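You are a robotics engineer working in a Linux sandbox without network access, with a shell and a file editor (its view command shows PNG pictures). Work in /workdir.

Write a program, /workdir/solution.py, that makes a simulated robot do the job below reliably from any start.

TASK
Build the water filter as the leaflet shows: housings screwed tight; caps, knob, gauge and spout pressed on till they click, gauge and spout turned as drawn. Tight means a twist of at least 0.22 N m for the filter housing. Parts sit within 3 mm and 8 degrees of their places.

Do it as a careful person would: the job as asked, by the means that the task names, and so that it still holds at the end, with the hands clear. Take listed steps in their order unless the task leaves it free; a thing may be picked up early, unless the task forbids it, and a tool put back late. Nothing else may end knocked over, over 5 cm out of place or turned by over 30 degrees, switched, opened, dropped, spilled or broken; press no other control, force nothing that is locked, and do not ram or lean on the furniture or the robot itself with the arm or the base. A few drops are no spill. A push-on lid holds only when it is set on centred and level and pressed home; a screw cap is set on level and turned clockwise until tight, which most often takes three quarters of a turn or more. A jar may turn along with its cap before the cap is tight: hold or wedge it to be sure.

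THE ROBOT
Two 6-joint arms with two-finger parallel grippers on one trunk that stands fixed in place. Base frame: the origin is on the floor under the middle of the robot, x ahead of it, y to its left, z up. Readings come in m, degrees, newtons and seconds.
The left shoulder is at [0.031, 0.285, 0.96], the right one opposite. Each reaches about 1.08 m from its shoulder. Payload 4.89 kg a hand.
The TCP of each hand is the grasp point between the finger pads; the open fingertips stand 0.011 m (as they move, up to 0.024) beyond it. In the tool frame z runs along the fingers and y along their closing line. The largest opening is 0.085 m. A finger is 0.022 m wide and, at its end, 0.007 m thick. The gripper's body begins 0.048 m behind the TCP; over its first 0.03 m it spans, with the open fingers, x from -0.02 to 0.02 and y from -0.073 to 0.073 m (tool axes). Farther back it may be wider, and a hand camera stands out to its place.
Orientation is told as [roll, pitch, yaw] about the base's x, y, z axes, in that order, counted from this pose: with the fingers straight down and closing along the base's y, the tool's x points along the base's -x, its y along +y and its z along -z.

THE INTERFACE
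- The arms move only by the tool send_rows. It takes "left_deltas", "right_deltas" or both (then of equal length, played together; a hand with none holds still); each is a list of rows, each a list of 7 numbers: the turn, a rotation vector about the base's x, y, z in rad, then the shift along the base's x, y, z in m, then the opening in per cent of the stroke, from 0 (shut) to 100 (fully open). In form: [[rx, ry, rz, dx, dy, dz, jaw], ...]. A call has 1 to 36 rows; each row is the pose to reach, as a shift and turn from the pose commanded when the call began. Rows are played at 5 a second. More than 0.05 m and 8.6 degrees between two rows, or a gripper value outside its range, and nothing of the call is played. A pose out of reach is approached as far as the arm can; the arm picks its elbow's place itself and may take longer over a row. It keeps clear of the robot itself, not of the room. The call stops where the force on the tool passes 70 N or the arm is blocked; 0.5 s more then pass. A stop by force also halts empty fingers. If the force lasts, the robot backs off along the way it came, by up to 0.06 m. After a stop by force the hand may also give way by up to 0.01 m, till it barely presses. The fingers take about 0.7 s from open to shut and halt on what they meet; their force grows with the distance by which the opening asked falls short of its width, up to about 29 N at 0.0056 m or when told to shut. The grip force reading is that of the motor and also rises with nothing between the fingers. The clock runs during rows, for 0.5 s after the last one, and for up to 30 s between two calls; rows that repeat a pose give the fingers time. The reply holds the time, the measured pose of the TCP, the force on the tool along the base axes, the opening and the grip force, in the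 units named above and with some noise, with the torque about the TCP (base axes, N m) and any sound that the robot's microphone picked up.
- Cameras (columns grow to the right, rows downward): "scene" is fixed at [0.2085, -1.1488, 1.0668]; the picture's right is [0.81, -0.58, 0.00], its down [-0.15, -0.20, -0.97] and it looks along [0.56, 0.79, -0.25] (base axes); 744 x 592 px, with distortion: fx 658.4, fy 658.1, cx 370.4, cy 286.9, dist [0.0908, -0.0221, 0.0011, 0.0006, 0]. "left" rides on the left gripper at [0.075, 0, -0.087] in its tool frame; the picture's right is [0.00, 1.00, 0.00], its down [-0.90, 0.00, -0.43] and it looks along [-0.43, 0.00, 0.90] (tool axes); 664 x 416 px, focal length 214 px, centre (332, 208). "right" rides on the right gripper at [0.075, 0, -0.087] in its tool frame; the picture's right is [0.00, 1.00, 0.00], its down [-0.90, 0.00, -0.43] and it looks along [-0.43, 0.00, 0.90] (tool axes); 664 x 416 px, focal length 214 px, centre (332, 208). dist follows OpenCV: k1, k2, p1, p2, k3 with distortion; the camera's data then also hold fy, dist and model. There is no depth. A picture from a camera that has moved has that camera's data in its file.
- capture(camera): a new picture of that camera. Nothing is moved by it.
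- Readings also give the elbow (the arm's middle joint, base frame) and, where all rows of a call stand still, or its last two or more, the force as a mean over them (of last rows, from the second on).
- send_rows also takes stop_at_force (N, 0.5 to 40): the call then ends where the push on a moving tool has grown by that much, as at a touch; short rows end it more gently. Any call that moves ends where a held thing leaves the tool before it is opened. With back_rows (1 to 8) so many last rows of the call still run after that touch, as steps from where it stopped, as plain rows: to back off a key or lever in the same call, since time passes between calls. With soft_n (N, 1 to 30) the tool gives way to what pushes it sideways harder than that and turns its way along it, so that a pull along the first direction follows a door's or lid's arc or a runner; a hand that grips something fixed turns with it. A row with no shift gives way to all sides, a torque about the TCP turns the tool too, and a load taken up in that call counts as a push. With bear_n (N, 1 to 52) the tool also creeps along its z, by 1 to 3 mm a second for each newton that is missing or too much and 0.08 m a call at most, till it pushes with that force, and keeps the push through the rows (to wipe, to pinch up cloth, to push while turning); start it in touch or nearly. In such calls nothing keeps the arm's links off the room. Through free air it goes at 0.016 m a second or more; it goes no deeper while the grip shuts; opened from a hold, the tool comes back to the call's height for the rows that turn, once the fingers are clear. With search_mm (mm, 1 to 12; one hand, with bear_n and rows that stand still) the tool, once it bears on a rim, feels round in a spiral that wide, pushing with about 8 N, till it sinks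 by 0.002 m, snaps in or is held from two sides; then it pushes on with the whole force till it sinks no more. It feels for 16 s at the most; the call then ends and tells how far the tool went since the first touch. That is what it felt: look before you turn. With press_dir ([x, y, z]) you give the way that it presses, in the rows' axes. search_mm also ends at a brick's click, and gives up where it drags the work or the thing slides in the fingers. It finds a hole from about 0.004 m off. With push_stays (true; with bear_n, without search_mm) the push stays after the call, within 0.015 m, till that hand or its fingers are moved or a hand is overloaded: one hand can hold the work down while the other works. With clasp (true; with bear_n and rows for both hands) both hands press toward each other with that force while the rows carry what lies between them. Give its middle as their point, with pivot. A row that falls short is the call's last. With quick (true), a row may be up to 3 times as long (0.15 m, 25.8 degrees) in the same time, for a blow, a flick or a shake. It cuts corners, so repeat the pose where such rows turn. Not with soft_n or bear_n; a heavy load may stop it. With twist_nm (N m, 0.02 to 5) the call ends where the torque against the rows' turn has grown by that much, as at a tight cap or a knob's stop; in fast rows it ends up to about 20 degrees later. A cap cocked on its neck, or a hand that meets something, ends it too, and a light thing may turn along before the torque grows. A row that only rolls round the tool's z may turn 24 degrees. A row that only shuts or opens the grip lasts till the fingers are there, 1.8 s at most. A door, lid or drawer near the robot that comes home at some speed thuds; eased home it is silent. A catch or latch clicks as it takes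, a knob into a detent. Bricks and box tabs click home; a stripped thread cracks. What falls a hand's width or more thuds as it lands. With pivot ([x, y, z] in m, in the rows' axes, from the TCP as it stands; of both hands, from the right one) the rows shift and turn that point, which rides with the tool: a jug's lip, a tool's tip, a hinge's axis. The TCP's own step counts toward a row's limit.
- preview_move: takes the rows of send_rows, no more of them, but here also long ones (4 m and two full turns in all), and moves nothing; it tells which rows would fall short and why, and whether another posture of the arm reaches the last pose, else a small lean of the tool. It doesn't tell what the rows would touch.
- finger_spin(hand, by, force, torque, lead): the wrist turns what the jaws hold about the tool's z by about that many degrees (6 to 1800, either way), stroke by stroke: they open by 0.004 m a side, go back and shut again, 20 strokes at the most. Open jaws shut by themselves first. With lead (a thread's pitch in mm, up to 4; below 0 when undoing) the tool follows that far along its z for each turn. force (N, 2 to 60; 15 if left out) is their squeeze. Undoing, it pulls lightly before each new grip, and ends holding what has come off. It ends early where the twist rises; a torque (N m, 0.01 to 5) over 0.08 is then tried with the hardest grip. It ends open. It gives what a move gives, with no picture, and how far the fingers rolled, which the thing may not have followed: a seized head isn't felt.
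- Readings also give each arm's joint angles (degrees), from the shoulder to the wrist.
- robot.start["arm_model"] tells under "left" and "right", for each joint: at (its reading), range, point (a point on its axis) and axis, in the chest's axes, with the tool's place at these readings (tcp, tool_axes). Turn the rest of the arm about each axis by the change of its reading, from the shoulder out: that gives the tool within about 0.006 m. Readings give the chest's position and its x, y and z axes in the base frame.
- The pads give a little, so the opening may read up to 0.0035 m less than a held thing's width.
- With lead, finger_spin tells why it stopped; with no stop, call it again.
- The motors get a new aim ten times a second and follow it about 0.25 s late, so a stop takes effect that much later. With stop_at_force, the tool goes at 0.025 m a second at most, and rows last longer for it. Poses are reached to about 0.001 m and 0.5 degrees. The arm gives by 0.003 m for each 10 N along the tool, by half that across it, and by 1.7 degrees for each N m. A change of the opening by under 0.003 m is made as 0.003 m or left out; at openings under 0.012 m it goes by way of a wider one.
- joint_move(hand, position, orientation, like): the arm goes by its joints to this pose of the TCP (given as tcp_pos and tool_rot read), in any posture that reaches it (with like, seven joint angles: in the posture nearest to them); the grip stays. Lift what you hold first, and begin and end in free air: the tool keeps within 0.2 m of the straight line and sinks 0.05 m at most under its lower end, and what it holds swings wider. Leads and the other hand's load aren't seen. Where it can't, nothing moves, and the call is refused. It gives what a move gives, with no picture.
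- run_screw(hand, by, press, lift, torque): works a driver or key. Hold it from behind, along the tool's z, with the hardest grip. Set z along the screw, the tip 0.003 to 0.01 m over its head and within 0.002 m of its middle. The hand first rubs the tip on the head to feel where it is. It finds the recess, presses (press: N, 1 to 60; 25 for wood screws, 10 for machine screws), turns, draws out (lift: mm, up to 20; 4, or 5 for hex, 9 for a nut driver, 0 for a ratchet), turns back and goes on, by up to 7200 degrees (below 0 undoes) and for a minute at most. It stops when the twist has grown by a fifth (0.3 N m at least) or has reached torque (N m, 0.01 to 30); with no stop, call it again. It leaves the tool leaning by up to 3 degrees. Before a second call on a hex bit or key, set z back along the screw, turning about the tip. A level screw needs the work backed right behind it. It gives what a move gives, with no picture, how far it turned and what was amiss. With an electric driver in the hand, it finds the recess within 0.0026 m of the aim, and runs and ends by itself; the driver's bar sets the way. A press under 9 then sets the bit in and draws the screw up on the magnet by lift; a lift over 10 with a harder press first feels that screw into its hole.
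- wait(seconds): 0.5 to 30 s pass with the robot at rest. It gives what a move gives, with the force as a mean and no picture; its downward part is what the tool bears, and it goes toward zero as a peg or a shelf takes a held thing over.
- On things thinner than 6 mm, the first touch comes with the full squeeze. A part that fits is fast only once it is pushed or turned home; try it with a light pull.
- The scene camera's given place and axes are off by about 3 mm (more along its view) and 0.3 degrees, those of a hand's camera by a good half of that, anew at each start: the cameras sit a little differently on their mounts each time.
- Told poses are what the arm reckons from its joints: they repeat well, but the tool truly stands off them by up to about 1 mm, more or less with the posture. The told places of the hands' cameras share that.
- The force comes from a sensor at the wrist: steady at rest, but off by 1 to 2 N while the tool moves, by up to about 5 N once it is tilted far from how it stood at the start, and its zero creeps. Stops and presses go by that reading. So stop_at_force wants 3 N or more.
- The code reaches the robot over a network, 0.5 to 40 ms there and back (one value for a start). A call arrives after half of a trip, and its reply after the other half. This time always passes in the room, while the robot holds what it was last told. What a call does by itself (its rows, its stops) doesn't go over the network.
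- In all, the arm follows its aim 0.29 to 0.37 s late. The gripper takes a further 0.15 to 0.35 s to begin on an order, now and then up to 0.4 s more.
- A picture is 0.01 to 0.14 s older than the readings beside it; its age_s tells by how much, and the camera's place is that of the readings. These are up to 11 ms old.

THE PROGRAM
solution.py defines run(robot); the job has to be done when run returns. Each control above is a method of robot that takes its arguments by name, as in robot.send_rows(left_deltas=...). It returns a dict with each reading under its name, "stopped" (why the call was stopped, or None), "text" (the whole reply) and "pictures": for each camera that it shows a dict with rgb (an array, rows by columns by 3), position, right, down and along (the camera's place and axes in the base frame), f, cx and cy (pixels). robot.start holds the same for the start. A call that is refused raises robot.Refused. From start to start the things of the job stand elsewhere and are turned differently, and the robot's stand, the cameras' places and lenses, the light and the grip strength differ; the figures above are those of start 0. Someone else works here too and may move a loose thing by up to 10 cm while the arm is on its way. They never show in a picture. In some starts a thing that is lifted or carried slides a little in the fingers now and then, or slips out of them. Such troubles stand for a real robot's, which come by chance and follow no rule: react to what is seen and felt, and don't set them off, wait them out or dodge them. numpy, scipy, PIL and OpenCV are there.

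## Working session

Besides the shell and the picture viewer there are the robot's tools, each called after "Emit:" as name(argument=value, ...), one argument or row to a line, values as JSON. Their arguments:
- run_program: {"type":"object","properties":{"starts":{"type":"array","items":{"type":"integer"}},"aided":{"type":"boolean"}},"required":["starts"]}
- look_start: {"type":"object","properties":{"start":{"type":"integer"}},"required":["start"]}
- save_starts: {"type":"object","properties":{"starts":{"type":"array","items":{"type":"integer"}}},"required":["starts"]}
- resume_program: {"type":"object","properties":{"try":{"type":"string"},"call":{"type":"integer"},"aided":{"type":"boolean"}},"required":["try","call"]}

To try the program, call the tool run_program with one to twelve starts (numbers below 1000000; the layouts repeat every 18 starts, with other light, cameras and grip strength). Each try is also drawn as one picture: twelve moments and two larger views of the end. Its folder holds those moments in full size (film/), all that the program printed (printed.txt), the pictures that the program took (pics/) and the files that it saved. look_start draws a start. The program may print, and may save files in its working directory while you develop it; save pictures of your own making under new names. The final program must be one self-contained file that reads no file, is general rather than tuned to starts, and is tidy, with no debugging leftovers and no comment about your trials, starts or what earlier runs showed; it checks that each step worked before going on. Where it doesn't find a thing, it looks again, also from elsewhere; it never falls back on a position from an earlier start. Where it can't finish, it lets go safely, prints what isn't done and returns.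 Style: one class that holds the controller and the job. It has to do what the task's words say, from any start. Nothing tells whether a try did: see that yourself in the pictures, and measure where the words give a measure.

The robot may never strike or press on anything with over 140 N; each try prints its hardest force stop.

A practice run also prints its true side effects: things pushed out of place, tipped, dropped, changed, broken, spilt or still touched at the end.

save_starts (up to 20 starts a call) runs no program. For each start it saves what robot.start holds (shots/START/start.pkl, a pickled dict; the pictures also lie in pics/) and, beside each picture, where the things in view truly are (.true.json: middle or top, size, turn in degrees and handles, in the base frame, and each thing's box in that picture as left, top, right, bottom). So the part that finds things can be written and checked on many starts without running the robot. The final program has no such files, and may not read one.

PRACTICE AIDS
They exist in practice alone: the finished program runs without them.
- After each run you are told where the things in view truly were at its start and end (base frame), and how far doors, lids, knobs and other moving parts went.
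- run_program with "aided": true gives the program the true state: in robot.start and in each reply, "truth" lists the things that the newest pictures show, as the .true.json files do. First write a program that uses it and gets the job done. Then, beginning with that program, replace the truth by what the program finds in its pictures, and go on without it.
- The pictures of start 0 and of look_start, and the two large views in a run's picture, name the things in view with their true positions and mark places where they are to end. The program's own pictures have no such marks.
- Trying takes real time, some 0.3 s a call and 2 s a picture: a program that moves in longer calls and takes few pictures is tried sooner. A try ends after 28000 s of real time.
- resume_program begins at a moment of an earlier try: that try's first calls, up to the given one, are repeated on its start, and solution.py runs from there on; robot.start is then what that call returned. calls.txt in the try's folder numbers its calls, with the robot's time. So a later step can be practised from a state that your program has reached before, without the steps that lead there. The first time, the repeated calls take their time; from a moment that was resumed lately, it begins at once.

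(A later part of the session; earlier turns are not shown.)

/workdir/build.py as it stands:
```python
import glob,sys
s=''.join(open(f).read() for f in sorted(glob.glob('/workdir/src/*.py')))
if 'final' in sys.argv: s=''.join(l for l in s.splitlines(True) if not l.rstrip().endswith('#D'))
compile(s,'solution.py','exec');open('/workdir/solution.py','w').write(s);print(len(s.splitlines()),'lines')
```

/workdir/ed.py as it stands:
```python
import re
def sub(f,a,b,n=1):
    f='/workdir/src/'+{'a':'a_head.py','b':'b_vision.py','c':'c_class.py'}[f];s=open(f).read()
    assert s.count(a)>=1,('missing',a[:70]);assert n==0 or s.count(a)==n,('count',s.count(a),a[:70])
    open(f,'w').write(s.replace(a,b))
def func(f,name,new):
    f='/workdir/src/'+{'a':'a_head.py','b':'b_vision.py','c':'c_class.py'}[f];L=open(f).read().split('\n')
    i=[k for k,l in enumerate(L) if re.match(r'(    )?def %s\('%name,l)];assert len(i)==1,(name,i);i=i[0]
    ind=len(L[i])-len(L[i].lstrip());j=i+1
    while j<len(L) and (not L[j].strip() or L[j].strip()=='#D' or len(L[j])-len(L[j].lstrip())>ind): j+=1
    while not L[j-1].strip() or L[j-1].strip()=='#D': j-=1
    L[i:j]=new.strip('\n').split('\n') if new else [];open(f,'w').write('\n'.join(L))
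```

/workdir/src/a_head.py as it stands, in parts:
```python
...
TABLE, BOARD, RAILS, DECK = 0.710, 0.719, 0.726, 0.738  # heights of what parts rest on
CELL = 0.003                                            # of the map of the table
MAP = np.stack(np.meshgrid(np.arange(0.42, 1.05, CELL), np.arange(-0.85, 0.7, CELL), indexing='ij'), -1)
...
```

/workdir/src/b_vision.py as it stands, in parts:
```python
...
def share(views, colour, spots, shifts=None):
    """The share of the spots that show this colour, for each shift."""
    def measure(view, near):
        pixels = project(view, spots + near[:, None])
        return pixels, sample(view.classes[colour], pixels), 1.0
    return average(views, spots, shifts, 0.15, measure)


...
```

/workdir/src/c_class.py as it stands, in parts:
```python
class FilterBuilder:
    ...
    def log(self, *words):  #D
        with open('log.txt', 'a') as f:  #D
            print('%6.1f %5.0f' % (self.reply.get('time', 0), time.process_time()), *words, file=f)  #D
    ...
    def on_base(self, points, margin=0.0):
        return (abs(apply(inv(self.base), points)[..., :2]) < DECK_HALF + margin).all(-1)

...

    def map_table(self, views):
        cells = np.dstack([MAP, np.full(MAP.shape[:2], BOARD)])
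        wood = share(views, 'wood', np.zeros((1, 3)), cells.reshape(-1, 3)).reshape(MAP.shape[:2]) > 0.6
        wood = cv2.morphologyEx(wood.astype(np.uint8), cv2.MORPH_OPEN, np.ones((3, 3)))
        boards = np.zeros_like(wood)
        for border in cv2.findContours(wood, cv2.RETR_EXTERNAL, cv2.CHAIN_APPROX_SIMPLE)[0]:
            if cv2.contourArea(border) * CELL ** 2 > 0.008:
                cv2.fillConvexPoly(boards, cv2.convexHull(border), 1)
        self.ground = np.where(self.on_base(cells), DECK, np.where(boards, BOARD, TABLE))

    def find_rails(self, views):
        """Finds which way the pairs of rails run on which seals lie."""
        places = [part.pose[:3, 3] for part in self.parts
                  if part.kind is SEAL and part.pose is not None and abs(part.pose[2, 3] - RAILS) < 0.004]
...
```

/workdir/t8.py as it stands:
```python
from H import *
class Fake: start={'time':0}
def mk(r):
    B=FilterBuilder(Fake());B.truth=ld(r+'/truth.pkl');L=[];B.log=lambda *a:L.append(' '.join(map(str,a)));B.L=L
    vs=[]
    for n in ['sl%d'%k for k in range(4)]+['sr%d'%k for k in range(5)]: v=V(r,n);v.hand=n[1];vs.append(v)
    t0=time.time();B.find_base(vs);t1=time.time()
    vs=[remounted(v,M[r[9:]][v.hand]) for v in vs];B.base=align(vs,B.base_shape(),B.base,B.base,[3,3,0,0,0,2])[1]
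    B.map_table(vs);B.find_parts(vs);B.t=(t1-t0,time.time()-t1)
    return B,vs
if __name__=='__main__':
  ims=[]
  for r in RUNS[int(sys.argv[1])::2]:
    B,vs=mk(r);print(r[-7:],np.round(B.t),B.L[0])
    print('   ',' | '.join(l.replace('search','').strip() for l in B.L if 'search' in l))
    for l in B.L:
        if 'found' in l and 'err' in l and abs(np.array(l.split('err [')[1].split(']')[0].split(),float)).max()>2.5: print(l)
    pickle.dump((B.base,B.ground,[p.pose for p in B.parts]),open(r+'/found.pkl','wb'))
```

View /workdir/m.png

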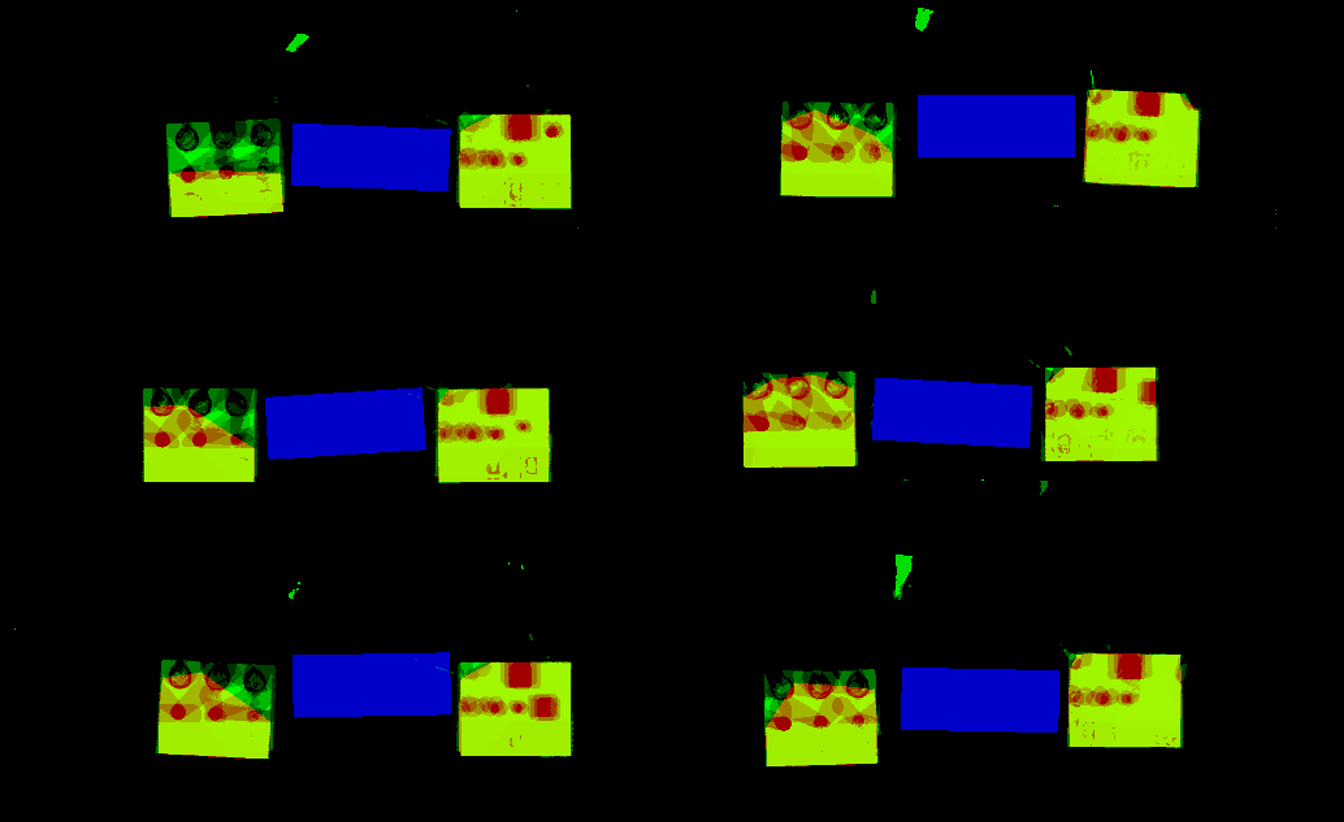

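```bash
cd /workdir && export OMP_NUM_THREADS=1 && python3 - <<'E'
from ed import *
func('c','map_table','''
    def map_table(self, views):
        """Maps the height of the ground: the table, the base's deck and the wooden boards."""
        cells = np.dstack([MAP, np.full(MAP.shape[:2], BOARD)])
        wood = share(views, 'wood', np.zeros((1, 3)), cells.reshape(-1, 3)).reshape(MAP.shape[:2]) > 0.2
        wood = cv2.morphologyEx(np.uint8(wood & ~self.on_base(cells)), cv2.MORPH_OPEN, np.ones((5, 5)))
        boards = np.zeros_like(wood)
        for border in cv2.findContours(wood, cv2.RETR_EXTERNAL, cv2.CHAIN_APPROX_SIMPLE)[0]:
            if cv2.contourArea(border) * CELL ** 2 > 0.01:
                cv2.fillConvexPoly(boards, cv2.boxPoints(cv2.minAreaRect(border)).round().astype(np.int32), 1)
                self.log('   board', np.round(np.array(cv2.minAreaRect(border)[1]) * 3), round(cv2.minAreaRect(border)[2]))  #D
        self.ground = np.where(self.on_base(cells), DECK, np.where(boards, BOARD, TABLE))
''')
s=open('t8.py').read().replace("if 'search' in l))","if 'search' in l and ('hous' in l or 'grid' in l or 'spout' in l) or 'board' in l))");open('t8.py','w').write(s)
E
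python3 t8.py 0 > o1.txt 2>&1 & python3 t8.py 1 > o2.txt 2>&1; wait; cat o1.txt o2.txt | cut -c1-200 | sed 's/ base 0.*//'
```

```text
_start1 [ 2. 10.]   
    board [265. 217.] 1 | board [217. 268.] 87 | housing 1 [0.65] | drip grid [0.52] | spout [0.54]
_start3 [ 1. 11.]   
    board [265. 221.] 2 | board [219. 264.] 90 | housing 1 [0.53] | drip grid [0.47] | spout [0.59]
_start5 [ 2. 11.]   
    board [213. 261.] 90 | board [219. 267.] 90 | housing 1 [0.61] | drip grid [0.56] | spout [0.51]
_start7 [ 1. 11.]   
    board [216. 270.] 90 | board [219. 262.] 89 | housing 1 [0.61] | drip grid [0.53] | spout [0.51]
start15 [ 1. 12.]   
    board [219. 264.] 90 | board [267. 217.] 3 | housing 1 [0.52] | drip grid [0.58] | spout [0.52]
start17 [ 2. 11.]   
    board [268. 218.] 1 | board [220. 264.] 89 | housing 1 [0.64] | drip grid [0.52] | spout [0.52]
_start2 [ 1. 14.]   
    board [216. 261.] 90 | board [216. 261.] 90 | board [  60. 1071.] 90 | housing 1 [0.55] | drip grid [0.54] | spout [0.56 0.35]
_start4 [ 2. 11.]   
    board [266. 218.] 3 | board [213. 267.] 90 | housing 1 [0.62] | drip grid [0.6] | spout [0.57]
_start6 [ 1. 12.]   
    board [216. 264.] 90 | board [220. 265.] 86 | housing 1 [0.57] | drip grid [0.48] | spout [0.6]
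_start8 [ 1. 11.]   
    board [217. 265.] 89 | board [217. 265.] 84 | housing 1 [0.55] | drip grid [0.5] | spout [0.54]
start16 [ 1. 13.]   
    board [216. 264.] 90 | board [264. 219.] 4 | housing 1 [0.47] | drip grid [0.55] | spout [0.59]
   found blue cap 0.77 [ 849.2 -594.5  718.6] tilt 0.0 yaw -0.0 err [-9.8 24.5 -0.5] yaw 12 tilt 0
start18 [ 1. 12.]   
    board [220. 264.] 85 | board [215. 269.] 89 | housing 1 [0.57] | drip grid [0.5] | spout [0.51]
```

```bash
cd /workdir && export OMP_NUM_THREADS=1 && python3 - <<'E'
from ed import *
sub('c','''            if cv2.contourArea(border) * CELL ** 2 > 0.01:
                cv2.fillConvexPoly(boards, cv2.boxPoints(cv2.minAreaRect(border)).round().astype(np.int32), 1)
                self.log('   board', np.round(np.array(cv2.minAreaRect(border)[1]) * 3), round(cv2.minAreaRect(border)[2]))  #D
''','''            rectangle = cv2.minAreaRect(border)
            if min(rectangle[1]) * CELL > 0.12:
                cv2.fillConvexPoly(boards, cv2.boxPoints(rectangle).round().astype(np.int32), 1)
''')
E
python3 dry.py 0 4 > o1.txt 2>&1 & python3 dry.py 11 4 > o2.txt 2>&1; python3 dry.py 9 4 >> o2.txt 2>&1; wait; cat o1.txt o2.txt | cut -c1-250; cat dry2.py | head -30; python3 build.py
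```

```text
_start1 846s 375 calls cpu 16: R0!5.0(4,5) R0!5.0(4,5) R0!5.0(4,5) L0 L0 L0 L0 L0 L0 L0/7 L0/7 R0/7 R5 R5 R5 R20!4.6(15,5) R5 R20!5.5(11,4) R0 R0
_start5 856s 386 calls cpu 16: R0!5.0(4,5) R0!5.0(4,5) R0!5.0(4,5) L0 L0 L0 L0 L0 L0 L0/7 L0/7 L0/7 R5 R5 R5 R20!4.5(15,5) R5 R20!5.5(11,4) R0 R0
start15 868s 381 calls cpu 15: R0!5.0(4,5) R0!5.0(4,5) R0!5.0(4,5) L0 L0 L10 L0 L0 R0 L0/7 L0/7 R0/7 R5 R5 R5 R20!4.6(14,5) R5 R20!5.4(11,4) R0 R0
start18 866s 385 calls cpu 16: R0!5.4(2,5) R0!5.4(2,5) R0!5.4(2,5) L0 L0 L5 L0 L0 R0 L0/7 L0/7 L10/8 R5 R5 R5 R20!4.6(12,5) R5 R20!5.4(11,4) R0 R0
start16 897s 399 calls cpu 16: R0!5.1(4,5) R0!5.0(4,5) R0!5.0(4,5) L0 L5 L15 L0 L5 R0 L0/7 L10/8 L20/8 R5 R5 R5 R20!4.5(15,5) R5 R20!5.4(11,4) R0 R0
from dry import *
def flip(k,pre=True):
    def m(B):
        p=B.parts[k];p.pose=p.pose@pose(CAP.height*UP,pitch=180)
        for q in B.parts[:k]: q.pose=B.base@q.seat;q.done=q.fast=True
        B.parts[k+1:]=B.parts[k+1:]
    return m
import dry as D
def one(r,k):
    F=Fake();B=FilterBuilder(F);B.log=lambda *a:print('  ',*a) if any(w in str(a[0]) for w in('rearr','SETB way','==')) else L.append(a);L=[]
    B.base,B.ground,P=ld(r+'/found.pkl')
    for p,T in zip(B.parts,P): p.pose=T
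    B.homes=[T[:2,3] for T in P]+[B.base[:2,3]];B.back=max(x for x,_ in B.homes)+.065
    for p in B.parts[:3]: B.ground[norm(MAP-p.pose[:2,3],axis=2)<.04]=RAILS
    flip(k)(B);B.look=lambda:None;B.sight=lambda *a,**k:True;B.sight_base=B.sight_held=lambda v:None;B.confirm=lambda p:None
    pk=B.pick
    def pick(part,plan,view): print('     ',*[a for a in L if 'plan' in a[0]][-1:]);pk(part,plan,view)
    B.pick=pick
    sd=B.set_down
    def set_down(part,goal): sd(part,goal);part.pose=goal
    B.set_down=set_down
    F.part=B.parts[k];t=time.time();B.park();B.install(F.part);print(r,F.t,time.time()-t)
one(RUNS[8],13);one(RUNS[9],14)
1356 lines
```

Emit:
run_program(
  starts=[0,1,2,3,5,7,9,11,13,15,16,17],
  aided=true,
)

```text
start 0: the program ran to its end; ended at 1234 s after 570 calls; force stops 0; side effects: none; picture: runs/019_start0/film.png
truly, at the start (base frame, m): water filter base middle [0.767, -0.091, 0.736], turned -93.0 degrees; seal ring middle [0.681, -0.522, 0.728], turned 5.0 degrees; sediment cartridge middle [0.695, 0.246, 0.764], turned -179.0 degrees; centring ring middle [0.626, 0.331, 0.724], turned -179.0 degrees; seal ring middle [0.674, -0.436, 0.728], turned 5.0 degrees; carbon cartridge middle [0.697, 0.16, 0.764], turned -179.0 degrees; centring ring middle [0.627, 0.245, 0.724], turned -179.0 degrees; seal ring middle [0.667, -0.35, 0.728], turned 5.0 degrees; mineral cartridge middle [0.694, 0.332, 0.764], turned -179.0 degrees; centring ring middle [0.629, 0.159, 0.724], turned -179.0 degrees; drip tray middle [0.818, -0.434, 0.73], turned 5.0 degrees; drip grid middle [0.732, -0.636, 0.727], turned -147.0 degrees; filter housing middle [0.774, 0.333, 0.771], turned -179.0 degrees; drain cap middle [0.746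, -0.435, 0.727], turned 5.0 degrees; filter housing middle [0.775, 0.247, 0.771], turned -179.0 degrees; drain cap middle [0.647, -0.594, 0.719], turned -175.0 degrees
truly, at the end (base frame, m): water filter base middle [0.768, -0.091, 0.736], turned -93.0 degrees; seal ring middle [0.795, -0.115, 0.74], turned 90.0 degrees; sediment cartridge middle [0.803, 0.048, 0.783], turned 179.0 degrees; centring ring middle [0.803, 0.048, 0.821], turned -172.0 degrees; seal ring middle [0.799, -0.034, 0.74], turned 86.0 degrees; carbon cartridge middle [0.799, -0.034, 0.783], turned 178.0 degrees; centring ring middle [0.799, -0.035, 0.821], turned 178.0 degrees; seal ring middle [0.802, 0.048, 0.74], turned 88.0 degrees; mineral cartridge middle [0.795, -0.116, 0.783], turned 178.0 degrees; centring ring middle [0.795, -0.116, 0.821], turned 178.0 degrees; drip tray middle [0.733, -0.225, 0.749], turned -92.0 degrees; drip grid middle [0.734, -0.224, 0.759], turned -92.0 degrees; filter housing middle [0.802, 0.047, 0.795], turned 171.0 degrees; drain cap middle [0.732, 0.051, 0.747], turned -85.0 degrees; filter housing middle [0.798, -0.035, 0.795], turned -159.0 degrees; drain cap middle [0.728, -0.031, 0.747], turned 151.0 degrees
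The water filter is built.

start 1: the program ran to its end; ended at 1139 s after 561 calls; force stops 0; side effects: none; picture: runs/019_start1/film.png
truly, at the start (base frame, m): water filter base middle [0.689, -0.156, 0.736], turned -92.0 degrees; seal ring middle [0.608, -0.576, 0.728], turned 0.0 degrees; sediment cartridge middle [0.653, 0.18, 0.764], turned -177.0 degrees; centring ring middle [0.58, 0.262, 0.724], turned -177.0 degrees; seal ring middle [0.608, -0.49, 0.728], turned 0.0 degrees; carbon cartridge middle [0.657, 0.094, 0.764], turned -177.0 degrees; centring ring middle [0.585, 0.177, 0.724], turned -177.0 degrees; seal ring middle [0.608, -0.404, 0.728], turned 0.0 degrees; mineral cartridge middle [0.648, 0.266, 0.764], turned -177.0 degrees; centring ring middle [0.589, 0.091, 0.724], turned -177.0 degrees; drip tray middle [0.752, -0.5, 0.73], turned 0.0 degrees; drip grid middle [0.77, -0.663, 0.727], turned -108.0 degrees; filter housing middle [0.728, 0.27, 0.771], turned -177.0 degrees; drain cap middle [0.68, -0.495, 0.727], turned 0.0 degrees; filter housing middle [0.732, 0.184, 0.771], turned -177.0 degrees; drain cap middle [0.688, -0.656, 0.719], turned 21.0 degrees
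truly, at the end (base frame, m): water filter base middle [0.69, -0.156, 0.736], turned -93.0 degrees; seal ring middle [0.717, -0.181, 0.74], turned -93.0 degrees; sediment cartridge middle [0.724, -0.018, 0.783], turned -180.0 degrees; centring ring middle [0.725, -0.018, 0.821], turned 180.0 degrees; seal ring middle [0.721, -0.1, 0.74], turned -93.0 degrees; carbon cartridge middle [0.721, -0.1, 0.783], turned 179.0 degrees; centring ring middle [0.721, -0.1, 0.821], turned -180.0 degrees; seal ring middle [0.725, -0.017, 0.74], turned -93.0 degrees; mineral cartridge middle [0.717, -0.182, 0.783], turned -180.0 degrees; centring ring middle [0.717, -0.182, 0.821], turned 180.0 degrees; drip tray middle [0.654, -0.289, 0.749], turned -93.0 degrees; drip grid middle [0.654, -0.289, 0.759], turned -92.0 degrees; filter housing middle [0.724, -0.018, 0.795], turned 173.0 degrees; drain cap middle [0.654, -0.014, 0.747], turned -1.0 degrees; filter housing middle [0.72, -0.1, 0.795], turned -157.0 degrees; drain cap middle [0.65, -0.096, 0.747], turned 59.0 degrees
knob: it is no longer where it was.
The water filter is built.

start 2: the program ran to its end; ended at 1295 s after 587 calls; force stops 0; side effects: none; picture: runs/019_start2/film.png
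truly, at the start (base frame, m): water filter base middle [0.864, -0.106, 0.736], turned -92.0 degrees; seal ring middle [0.758, -0.526, 0.728], turned 0.0 degrees; sediment cartridge middle [0.815, 0.257, 0.764], turned 179.0 degrees; centring ring middle [0.748, 0.344, 0.724], turned 179.0 degrees; seal ring middle [0.758, -0.44, 0.728], turned 0.0 degrees; carbon cartridge middle [0.814, 0.171, 0.764], turned 179.0 degrees; centring ring middle [0.747, 0.258, 0.724], turned 179.0 degrees; seal ring middle [0.758, -0.354, 0.728], turned 0.0 degrees; mineral cartridge middle [0.816, 0.343, 0.764], turned 179.0 degrees; centring ring middle [0.746, 0.172, 0.724], turned 179.0 degrees; drip tray middle [0.902, -0.45, 0.73], turned 0.0 degrees; drip grid middle [0.847, -0.564, 0.736], turned -94.0 degrees; filter housing middle [0.896, 0.342, 0.771], turned 179.0 degrees; drain cap middle [0.83, -0.445, 0.727], turned 0.0 degrees; filter housing middle [0.895, 0.256, 0.771], turned 179.0 degrees; drain cap middle [0.791, -0.628, 0.719], turned 172.0 degrees
truly, at the end (base frame, m): water filter base middle [0.863, -0.103, 0.736], turned -92.0 degrees; seal ring middle [0.89, -0.127, 0.74], turned -92.0 degrees; sediment cartridge middle [0.897, 0.035, 0.783], turned 175.0 degrees; centring ring middle [0.897, 0.036, 0.821], turned 177.0 degrees; seal ring middle [0.893, -0.046, 0.74], turned -43.0 degrees; carbon cartridge middle [0.894, -0.046, 0.783], turned 177.0 degrees; centring ring middle [0.894, -0.046, 0.821], turned 177.0 degrees; seal ring middle [0.896, 0.036, 0.74], turned -55.0 degrees; mineral cartridge middle [0.89, -0.128, 0.783], turned 167.0 degrees; centring ring middle [0.891, -0.128, 0.821], turned -173.0 degrees; drip tray middle [0.829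, -0.237, 0.749], turned -92.0 degrees; drip grid middle [0.829, -0.236, 0.759], turned -91.0 degrees; filter housing middle [0.897, 0.036, 0.795], turned 172.0 degrees; drain cap middle [0.827, 0.038, 0.747], turned -11.0 degrees; filter housing middle [0.893, -0.046, 0.795], turned 131.0 degrees; drain cap middle [0.823, -0.044, 0.747], turned -149.0 degrees
The water filter is built.

start 3: the program ran to its end; ended at 1115 s after 533 calls; force stops 0; side effects: none; picture: runs/019_start3/film.png
truly, at the start (base frame, m): water filter base middle [0.76, -0.05, 0.736], turned -90.0 degrees; seal ring middle [0.659, -0.47, 0.728], turned -2.0 degrees; sediment cartridge middle [0.697, 0.319, 0.764], turned 179.0 degrees; centring ring middle [0.63, 0.406, 0.724], turned 179.0 degrees; seal ring middle [0.663, -0.384, 0.728], turned -2.0 degrees; carbon cartridge middle [0.695, 0.233, 0.764], turned 179.0 degrees; centring ring middle [0.629, 0.32, 0.724], turned 179.0 degrees; seal ring middle [0.667, -0.298, 0.728], turned -2.0 degrees; mineral cartridge middle [0.698, 0.405, 0.764], turned 179.0 degrees; centring ring middle [0.627, 0.234, 0.724], turned 179.0 degrees; drip tray middle [0.806, -0.4, 0.73], turned -2.0 degrees; drip grid middle [0.822, -0.508, 0.737], turned 26.0 degrees; filter housing middle [0.778, 0.403, 0.771], turned 179.0 degrees; drain cap middle [0.735, -0.392, 0.727], turned -2.0 degrees; filter housing middle [0.777, 0.317, 0.771], turned 179.0 degrees; drain cap middle [0.778, -0.615, 0.719], turned 73.0 degrees
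truly, at the end (base frame, m): water filter base middle [0.76, -0.05, 0.736], turned -90.0 degrees; seal ring middle [0.789, -0.074, 0.74], turned -91.0 degrees; sediment cartridge middle [0.788, 0.09, 0.783], turned 179.0 degrees; centring ring middle [0.789, 0.089, 0.821], turned 179.0 degrees; seal ring middle [0.788, 0.007, 0.74], turned -90.0 degrees; carbon cartridge middle [0.788, 0.007, 0.783], turned 179.0 degrees; centring ring middle [0.788, 0.007, 0.821], turned 179.0 degrees; seal ring middle [0.788, 0.09, 0.74], turned 92.0 degrees; mineral cartridge middle [0.788, -0.075, 0.783], turned 179.0 degrees; centring ring middle [0.788, -0.074, 0.821], turned 179.0 degrees; drip tray middle [0.731, -0.185, 0.749], turned -89.0 degrees; drip grid middle [0.731, -0.185, 0.759], turned 91.0 degrees; filter housing middle [0.788, 0.09, 0.795], turned 172.0 degrees; drain cap middle [0.718, 0.09, 0.747], turned 1.0 degrees; filter housing middle [0.788, 0.008, 0.795], turned 143.0 degrees; drain cap middle [0.718, 0.008, 0.747], turned 113.0 degrees
The water filter is built.

start 5: the program ran to its end; ended at 1115 s after 520 calls; force stops 0; side effects: none; picture: runs/019_start5/film.png
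truly, at the start (base frame, m): water filter base middle [0.706, -0.098, 0.736], turned -86.0 degrees; seal ring middle [0.608, -0.526, 0.728], turned 0.0 degrees; sediment cartridge middle [0.668, 0.24, 0.764], turned 180.0 degrees; centring ring middle [0.6, 0.326, 0.724], turned 180.0 degrees; seal ring middle [0.608, -0.44, 0.728], turned 0.0 degrees; carbon cartridge middle [0.668, 0.154, 0.764], turned 180.0 degrees; centring ring middle [0.6, 0.24, 0.724], turned 180.0 degrees; seal ring middle [0.608, -0.354, 0.728], turned 0.0 degrees; mineral cartridge middle [0.668, 0.326, 0.764], turned 180.0 degrees; centring ring middle [0.6, 0.154, 0.724], turned 180.0 degrees; drip tray middle [0.752, -0.45, 0.73], turned 0.0 degrees; drip grid middle [0.665, -0.594, 0.727], turned 92.0 degrees; filter housing middle [0.748, 0.326, 0.771], turned 180.0 degrees; drain cap middle [0.68, -0.445, 0.727], turned 0.0 degrees; filter housing middle [0.748, 0.24, 0.771], turned 180.0 degrees; drain cap middle [0.696, -0.507, 0.727], turned 71.0 degrees
truly, at the end (base frame, m): water filter base middle [0.707, -0.098, 0.736], turned -87.0 degrees; seal ring middle [0.737, -0.12, 0.74], turned -94.0 degrees; sediment cartridge middle [0.727, 0.044, 0.783], turned -176.0 degrees; centring ring middle [0.727, 0.043, 0.821], turned -177.0 degrees; seal ring middle [0.732, -0.037, 0.74], turned -96.0 degrees; carbon cartridge middle [0.732, -0.038, 0.783], turned -177.0 degrees; centring ring middle [0.732, -0.038, 0.821], turned -176.0 degrees; seal ring middle [0.727, 0.044, 0.74], turned -97.0 degrees; mineral cartridge middle [0.737, -0.12, 0.783], turned -176.0 degrees; centring ring middle [0.737, -0.121, 0.821], turned -177.0 degrees; drip tray middle [0.686, -0.233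, 0.749], turned -87.0 degrees; drip grid middle [0.685, -0.234, 0.759], turned 94.0 degrees; filter housing middle [0.727, 0.044, 0.795], turned 176.0 degrees; drain cap middle [0.657, 0.04, 0.747], turned -73.0 degrees; filter housing middle [0.732, -0.038, 0.795], turned 146.0 degrees; drain cap middle [0.662, -0.042, 0.747], turned 115.0 degrees
The water filter is built.

start 7: the program ran to its end; ended at 1649 s after 733 calls; force stops 0; side effects: none; picture: runs/019_start7/film.png
truly, at the start (base frame, m): water filter base middle [0.732, 0.053, 0.736], turned -93.0 degrees; seal ring middle [0.658, -0.376, 0.728], turned 0.0 degrees; sediment cartridge middle [0.706, 0.406, 0.764], turned -179.0 degrees; centring ring middle [0.637, 0.491, 0.724], turned -179.0 degrees; seal ring middle [0.658, -0.29, 0.728], turned 0.0 degrees; carbon cartridge middle [0.708, 0.32, 0.764], turned -179.0 degrees; centring ring middle [0.638, 0.405, 0.724], turned -179.0 degrees; seal ring middle [0.658, -0.204, 0.728], turned 0.0 degrees; mineral cartridge middle [0.705, 0.492, 0.764], turned -179.0 degrees; centring ring middle [0.64, 0.319, 0.724], turned -179.0 degrees; drip tray middle [0.802, -0.3, 0.73], turned 0.0 degrees; drip grid middle [0.771, -0.41, 0.736], turned -1.0 degrees; filter housing middle [0.785, 0.494, 0.771], turned -179.0 degrees; drain cap middle [0.73, -0.295, 0.727], turned 0.0 degrees; filter housing middle [0.786, 0.408, 0.771], turned -179.0 degrees; drain cap middle [0.815, -0.486, 0.719], turned -6.0 degrees
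truly, at the end (base frame, m): water filter base middle [0.729, 0.053, 0.736], turned -93.0 degrees; seal ring middle [0.757, 0.028, 0.74], turned -93.0 degrees; sediment cartridge middle [0.765, 0.19, 0.783], turned 178.0 degrees; centring ring middle [0.765, 0.191, 0.821], turned 178.0 degrees; seal ring middle [0.76, 0.11, 0.74], turned -94.0 degrees; carbon cartridge middle [0.761, 0.109, 0.783], turned 178.0 degrees; centring ring middle [0.761, 0.109, 0.821], turned 178.0 degrees; seal ring middle [0.764, 0.19, 0.74], turned -93.0 degrees; mineral cartridge middle [0.757, 0.028, 0.783], turned 178.0 degrees; centring ring middle [0.757, 0.028, 0.821], turned 178.0 degrees; drip tray middle [0.693, -0.08, 0.749], turned -93.0 degrees; drip grid middle [0.69, -0.08, 0.769], turned 87.0 degrees; filter housing middle [0.765, 0.191, 0.795], turned 171.0 degrees; drain cap middle [0.695, 0.195, 0.747], turned -12.0 degrees; filter housing middle [0.76, 0.109, 0.795], turned -158.0 degrees; drain cap middle [0.69, 0.113, 0.747], turned -47.0 degrees
drip grid: the base is not where it was.
drip grid: the base is not where it was.
drip grid: the base is not where it was.
drip grid: the base is not where it was.
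drip grid: it is not seen in its place.
Stopped: the drip grid was not found.
Not done: drip grid, spout.

start 9: the program ran to its end; ended at 343 s after 196 calls; force stops 0; side effects: none; picture: runs/019_start9/film.png
truly, at the start (base frame, m): water filter base middle [0.697, 0.004, 0.736], turned -88.0 degrees; seal ring middle [0.619, -0.413, 0.728], turned -1.0 degrees; sediment cartridge middle [0.659, 0.367, 0.764], turned -175.0 degrees; centring ring middle [0.583, 0.446, 0.724], turned -175.0 degrees; seal ring middle [0.621, -0.327, 0.728], turned -1.0 degrees; carbon cartridge middle [0.668, 0.282, 0.764], turned -175.0 degrees; centring ring middle [0.592, 0.361, 0.724], turned -175.0 degrees; seal ring middle [0.622, -0.241, 0.728], turned -1.0 degrees; mineral cartridge middle [0.651, 0.453, 0.764], turned -175.0 degrees; centring ring middle [0.6, 0.275, 0.724], turned -175.0 degrees; drip tray middle [0.764, -0.34, 0.73], turned -1.0 degrees; drip grid middle [0.656, -0.52, 0.727], turned 105.0 degrees; filter housing middle [0.731, 0.46, 0.771], turned -175.0 degrees; drain cap middle [0.693, -0.334, 0.727], turned -1.0 degrees; filter housing middle [0.739, 0.375, 0.771], turned -175.0 degrees; drain cap middle [0.548, -0.463, 0.719], turned 1.0 degrees
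truly, at the end (base frame, m): water filter base middle [0.697, 0.004, 0.736], turned -88.0 degrees; seal ring middle [0.619, -0.413, 0.728], turned -1.0 degrees; sediment cartridge middle [0.659, 0.367, 0.764], turned -175.0 degrees; centring ring middle [0.583, 0.446, 0.724], turned -175.0 degrees; seal ring middle [0.621, -0.327, 0.728], turned -1.0 degrees; carbon cartridge middle [0.668, 0.282, 0.764], turned -175.0 degrees; centring ring middle [0.592, 0.361, 0.724], turned -175.0 degrees; seal ring middle [0.658, -0.062, 0.74], turned 40.0 degrees; mineral cartridge middle [0.651, 0.453, 0.764], turned -175.0 degrees; centring ring middle [0.6, 0.275, 0.724], turned -175.0 degrees; drip tray middle [0.764, -0.34, 0.73], turned -1.0 degrees; drip grid middle [0.656, -0.52, 0.727], turned 105.0 degrees; filter housing middle [0.731, 0.46, 0.771], turned -175.0 degrees; drain cap middle [0.693, -0.334, 0.727], turned -1.0 degrees; filter housing middle [0.739, 0.375, 0.771], turned -175.0 degrees; drain cap middle [0.548, -0.463, 0.719], turned 1.0 degrees
seal 1: it slipped out of the fingers.
Stopped: the seal 1 was not found.
Not done: seal 1, seal 2, seal 3, sediment cartridge, carbon cartridge, mineral cartridge, centring ring 1, centring ring 2, centring ring 3, housing 1, housing 2, housing 3, white cap, black cap, blue cap, gauge, knob, drip tray, drip grid, spout.

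start 11: the program ran to its end; ended at 1232 s after 569 calls; force stops 0; side effects: none; picture: runs/019_start11/film.png
truly, at the start (base frame, m): water filter base middle [0.726, -0.155, 0.736], turned -85.0 degrees; seal ring middle [0.658, -0.576, 0.728], turned 0.0 degrees; sediment cartridge middle [0.714, 0.183, 0.764], turned 177.0 degrees; centring ring middle [0.651, 0.272, 0.724], turned 177.0 degrees; seal ring middle [0.658, -0.49, 0.728], turned 0.0 degrees; carbon cartridge middle [0.709, 0.097, 0.764], turned 177.0 degrees; centring ring middle [0.646, 0.187, 0.724], turned 177.0 degrees; seal ring middle [0.658, -0.404, 0.728], turned 0.0 degrees; mineral cartridge middle [0.719, 0.268, 0.764], turned 177.0 degrees; centring ring middle [0.641, 0.101, 0.724], turned 177.0 degrees; drip tray middle [0.802, -0.5, 0.73], turned 0.0 degrees; drip grid middle [0.806, -0.704, 0.727], turned -109.0 degrees; filter housing middle [0.798, 0.264, 0.771], turned 177.0 degrees; drain cap middle [0.73, -0.495, 0.727], turned 0.0 degrees; filter housing middle [0.794, 0.178, 0.771], turned 177.0 degrees; drain cap middle [0.723, -0.677, 0.719], turned -138.0 degrees
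truly, at the end (base frame, m): water filter base middle [0.727, -0.155, 0.736], turned -85.0 degrees; seal ring middle [0.757, -0.176, 0.74], turned -95.0 degrees; sediment cartridge middle [0.743, -0.013, 0.783], turned 171.0 degrees; centring ring middle [0.743, -0.013, 0.821], turned -178.0 degrees; seal ring middle [0.75, -0.094, 0.74], turned -96.0 degrees; carbon cartridge middle [0.749, -0.095, 0.783], turned -178.0 degrees; centring ring middle [0.75, -0.095, 0.821], turned 172.0 degrees; seal ring middle [0.742, -0.012, 0.74], turned -93.0 degrees; mineral cartridge middle [0.757, -0.176, 0.783], turned 171.0 degrees; centring ring middle [0.758, -0.176, 0.821], turned -178.0 degrees; drip tray middle [0.709, -0.292, 0.749], turned -85.0 degrees; drip grid middle [0.708, -0.294, 0.759], turned -85.0 degrees; filter housing middle [0.742, -0.013, 0.795], turned 164.0 degrees; drain cap middle [0.673, -0.019, 0.747], turned -84.0 degrees; filter housing middle [0.75, -0.095, 0.795], turned 144.0 degrees; drain cap middle [0.68, -0.101, 0.747], turned -178.0 degrees
white cap: the base is not where it was.
The water filter is built.

start 13: the program ran to its end; ended at 1625 s after 726 calls; force stops 0; side effects: none; picture: runs/019_start13/film.png
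truly, at the start (base frame, m): water filter base middle [0.78, -0.114, 0.736], turned -89.0 degrees; seal ring middle [0.708, -0.526, 0.728], turned 0.0 degrees; sediment cartridge middle [0.752, 0.249, 0.764], turned 179.0 degrees; centring ring middle [0.686, 0.336, 0.724], turned 179.0 degrees; seal ring middle [0.708, -0.44, 0.728], turned 0.0 degrees; carbon cartridge middle [0.751, 0.163, 0.764], turned 179.0 degrees; centring ring middle [0.684, 0.25, 0.724], turned 179.0 degrees; seal ring middle [0.708, -0.354, 0.728], turned 0.0 degrees; mineral cartridge middle [0.754, 0.335, 0.764], turned 179.0 degrees; centring ring middle [0.683, 0.164, 0.724], turned 179.0 degrees; drip tray middle [0.852, -0.45, 0.73], turned 0.0 degrees; drip grid middle [0.862, -0.64, 0.727], turned 151.0 degrees; filter housing middle [0.834, 0.333, 0.771], turned 179.0 degrees; drain cap middle [0.78, -0.445, 0.727], turned 0.0 degrees; filter housing middle [0.832, 0.247, 0.771], turned 179.0 degrees; drain cap middle [0.779, -0.633, 0.719], turned -82.0 degrees
truly, at the end (base frame, m): water filter base middle [0.779, -0.114, 0.736], turned -89.0 degrees; seal ring middle [0.807, -0.137, 0.74], turned -91.0 degrees; sediment cartridge middle [0.806, 0.026, 0.783], turned 180.0 degrees; centring ring middle [0.805, 0.027, 0.821], turned 180.0 degrees; seal ring middle [0.806, -0.054, 0.74], turned -90.0 degrees; carbon cartridge middle [0.806, -0.055, 0.783], turned 180.0 degrees; centring ring middle [0.807, -0.055, 0.821], turned 180.0 degrees; seal ring middle [0.805, 0.027, 0.74], turned -89.0 degrees; mineral cartridge middle [0.808, -0.137, 0.783], turned -180.0 degrees; centring ring middle [0.807, -0.138, 0.821], turned -179.0 degrees; drip tray middle [0.753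, -0.25, 0.749], turned -90.0 degrees; drip grid middle [0.753, -0.25, 0.759], turned 90.0 degrees; filter housing middle [0.805, 0.026, 0.795], turned 173.0 degrees; drain cap middle [0.735, 0.025, 0.747], turned -89.0 degrees; filter housing middle [0.806, -0.056, 0.795], turned 143.0 degrees; drain cap middle [0.736, -0.057, 0.747], turned -119.0 degrees
knob: it slipped out of the fingers.
spout: the arm was held up on its way.
Stopped: the spout was not found.
Not done: spout.

start 15: the program ran to its end; ended at 1247 s after 584 calls; force stops 0; side effects: none; picture: runs/019_start15/film.png
truly, at the start (base frame, m): water filter base middle [0.735, -0.157, 0.736], turned -89.0 degrees; seal ring middle [0.608, -0.576, 0.728], turned 0.0 degrees; sediment cartridge middle [0.668, 0.203, 0.764], turned 177.0 degrees; centring ring middle [0.604, 0.293, 0.724], turned 177.0 degrees; seal ring middle [0.608, -0.49, 0.728], turned 0.0 degrees; carbon cartridge middle [0.663, 0.117, 0.764], turned 177.0 degrees; centring ring middle [0.6, 0.207, 0.724], turned 177.0 degrees; seal ring middle [0.608, -0.404, 0.728], turned 0.0 degrees; mineral cartridge middle [0.672, 0.289, 0.764], turned 177.0 degrees; centring ring middle [0.595, 0.121, 0.724], turned 177.0 degrees; drip tray middle [0.752, -0.5, 0.73], turned 0.0 degrees; drip grid middle [0.679, -0.551, 0.736], turned -89.0 degrees; filter housing middle [0.752, 0.285, 0.771], turned 177.0 degrees; drain cap middle [0.68, -0.495, 0.727], turned 0.0 degrees; filter housing middle [0.748, 0.199, 0.771], turned 177.0 degrees; drain cap middle [0.679, -0.659, 0.718], turned 31.0 degrees
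truly, at the end (base frame, m): water filter base middle [0.735, -0.159, 0.736], turned -89.0 degrees; seal ring middle [0.763, -0.181, 0.74], turned -89.0 degrees; sediment cartridge middle [0.76, -0.018, 0.783], turned 178.0 degrees; centring ring middle [0.76, -0.019, 0.821], turned 178.0 degrees; seal ring middle [0.761, -0.099, 0.74], turned -89.0 degrees; carbon cartridge middle [0.761, -0.101, 0.783], turned 178.0 degrees; centring ring middle [0.762, -0.101, 0.821], turned 179.0 degrees; seal ring middle [0.76, -0.017, 0.74], turned -89.0 degrees; mineral cartridge middle [0.764, -0.183, 0.783], turned 178.0 degrees; centring ring middle [0.764, -0.182, 0.821], turned 179.0 degrees; drip tray middle [0.709, -0.294, 0.749], turned -89.0 degrees; drip grid middle [0.709, -0.295, 0.759], turned -89.0 degrees; filter housing middle [0.76, -0.018, 0.795], turned 172.0 degrees; drain cap middle [0.69, -0.02, 0.747], turned -30.0 degrees; filter housing middle [0.761, -0.1, 0.795], turned 142.0 degrees; drain cap middle [0.691, -0.102, 0.747], turned -150.0 degrees
The water filter is built.

start 16: the program ran to its end; ended at 2275 s after 1017 calls; force stops 0; side effects: none; picture: runs/019_start16/film.png
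truly, at the start (base frame, m): water filter base middle [0.812, -0.109, 0.736], turned -87.0 degrees; seal ring middle [0.708, -0.526, 0.728], turned 0.0 degrees; sediment cartridge middle [0.758, 0.242, 0.764], turned 176.0 degrees; centring ring middle [0.697, 0.333, 0.724], turned 176.0 degrees; seal ring middle [0.708, -0.44, 0.728], turned 0.0 degrees; carbon cartridge middle [0.752, 0.156, 0.764], turned 176.0 degrees; centring ring middle [0.69, 0.247, 0.724], turned 176.0 degrees; seal ring middle [0.708, -0.354, 0.728], turned 0.0 degrees; mineral cartridge middle [0.764, 0.328, 0.764], turned 176.0 degrees; centring ring middle [0.684, 0.161, 0.724], turned 176.0 degrees; drip tray middle [0.852, -0.45, 0.73], turned 0.0 degrees; drip grid middle [0.75, -0.616, 0.727], turned 44.0 degrees; filter housing middle [0.844, 0.322, 0.771], turned 176.0 degrees; drain cap middle [0.78, -0.445, 0.727], turned 0.0 degrees; filter housing middle [0.838, 0.236, 0.771], turned 176.0 degrees; drain cap middle [0.859, -0.619, 0.719], turned 12.0 degrees
truly, at the end (base frame, m): water filter base middle [0.815, -0.123, 0.736], turned -87.0 degrees; seal ring middle [0.845, -0.146, 0.74], turned -95.0 degrees; sediment cartridge middle [0.837, 0.018, 0.783], turned 179.0 degrees; centring ring middle [0.837, 0.019, 0.821], turned 179.0 degrees; seal ring middle [0.84, -0.063, 0.74], turned -96.0 degrees; carbon cartridge middle [0.84, -0.064, 0.783], turned 179.0 degrees; centring ring middle [0.841, -0.063, 0.821], turned 177.0 degrees; seal ring middle [0.837, 0.018, 0.74], turned -76.0 degrees; mineral cartridge middle [0.844, -0.146, 0.783], turned 167.0 degrees; centring ring middle [0.844, -0.146, 0.821], turned 176.0 degrees; drip tray middle [0.793, -0.259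, 0.749], turned -87.0 degrees; drip grid middle [0.794, -0.259, 0.759], turned 93.0 degrees; filter housing middle [0.836, 0.018, 0.795], turned -147.0 degrees; drain cap middle [0.766, 0.015, 0.747], turned -86.0 degrees; filter housing middle [0.84, -0.064, 0.795], turned 143.0 degrees; drain cap middle [0.77, -0.067, 0.747], turned 43.0 degrees
housing 1: it slipped out of the fingers.
blue cap: it is no longer where it was.
blue cap: the fingers did not close on it.
blue cap: the arm was held up on its way.
blue cap: it does not go home.
blue cap: it lies otherwise than it seemed.
blue cap: the arm was held up on its way.
blue cap: it slipped out of the fingers.
spout: it is not seen in its place.
spout: the base is not where it was.
Stopped: the spout was not found.
Not done: spout.

start 17: the program ran to its end; ended at 1123 s after 512 calls; force stops 0; side effects: none; picture: runs/019_start17/film.png
truly, at the start (base frame, m): water filter base middle [0.701, -0.012, 0.736], turned -91.0 degrees; seal ring middle [0.628, -0.432, 0.728], turned -1.0 degrees; sediment cartridge middle [0.649, 0.356, 0.764], turned -178.0 degrees; centring ring middle [0.578, 0.44, 0.724], turned -178.0 degrees; seal ring middle [0.629, -0.346, 0.728], turned -1.0 degrees; carbon cartridge middle [0.651, 0.27, 0.764], turned -178.0 degrees; centring ring middle [0.581, 0.354, 0.724], turned -178.0 degrees; seal ring middle [0.63, -0.26, 0.728], turned -1.0 degrees; mineral cartridge middle [0.646, 0.442, 0.764], turned -178.0 degrees; centring ring middle [0.583, 0.268, 0.724], turned -178.0 degrees; drip tray middle [0.773, -0.358, 0.73], turned -1.0 degrees; drip grid middle [0.759, -0.5, 0.732], turned -12.0 degrees; filter housing middle [0.726, 0.444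, 0.771], turned -178.0 degrees; drain cap middle [0.701, -0.352, 0.727], turned -1.0 degrees; filter housing middle [0.729, 0.358, 0.771], turned -178.0 degrees; drain cap middle [0.546, -0.37, 0.719], turned 149.0 degrees
truly, at the end (base frame, m): water filter base middle [0.7, -0.012, 0.736], turned -90.0 degrees; seal ring middle [0.728, -0.036, 0.74], turned 88.0 degrees; sediment cartridge middle [0.73, 0.128, 0.783], turned -179.0 degrees; centring ring middle [0.73, 0.128, 0.821], turned -179.0 degrees; seal ring middle [0.729, 0.047, 0.74], turned 89.0 degrees; carbon cartridge middle [0.729, 0.045, 0.783], turned -179.0 degrees; centring ring middle [0.729, 0.045, 0.821], turned -179.0 degrees; seal ring middle [0.729, 0.129, 0.74], turned 90.0 degrees; mineral cartridge middle [0.729, -0.036, 0.783], turned -179.0 degrees; centring ring middle [0.729, -0.036, 0.821], turned -178.0 degrees; drip tray middle [0.671, -0.147, 0.749], turned -89.0 degrees; drip grid middle [0.671, -0.146, 0.759], turned -89.0 degrees; filter housing middle [0.729, 0.128, 0.795], turned 176.0 degrees; drain cap middle [0.659, 0.128, 0.747], turned -10.0 degrees; filter housing middle [0.729, 0.046, 0.795], turned -156.0 degrees; drain cap middle [0.659, 0.046, 0.747], turned -174.0 degrees
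The water filter is built.
```

```bash
cd /workdir && ls && wc -l src/*.py solution.py && ls runs | tail -30
```

```text
H.py
R.pkl
ba.pkl
ba.py
build.py
bun.py
devbase.py
devcal.py
dry.py
dry2.py
e1.py
ed.py
geo.py
lib0.py
m.png
mont.py
mounts.pkl
o1.txt
o2.txt
parts.py
parts2.py
pics
runs
shots
solution.py
src
src_018
start0
t1.py
t10.py
t11.py
t12.py
t2.py
t3.py
t4.py
t5.py
t6.py
t7.py
t8.py
t9.py
tmpd
v
vis.py
   302 src/a_head.py
   273 src/b_vision.py
   781 src/c_class.py
  1356 solution.py
  2712 total
016_start0
016_start1
016_start11
016_start13
016_start15
016_start16
016_start17
016_start2
016_start3
016_start5
016_start7
016_start9
017_start0
017_start15
018_start0
018_start15
018_start16
018_start2
019_start0
019_start1
019_start11
019_start13
019_start15
019_start16
019_start17
019_start2
019_start3
019_start5
019_start7
019_start9
```

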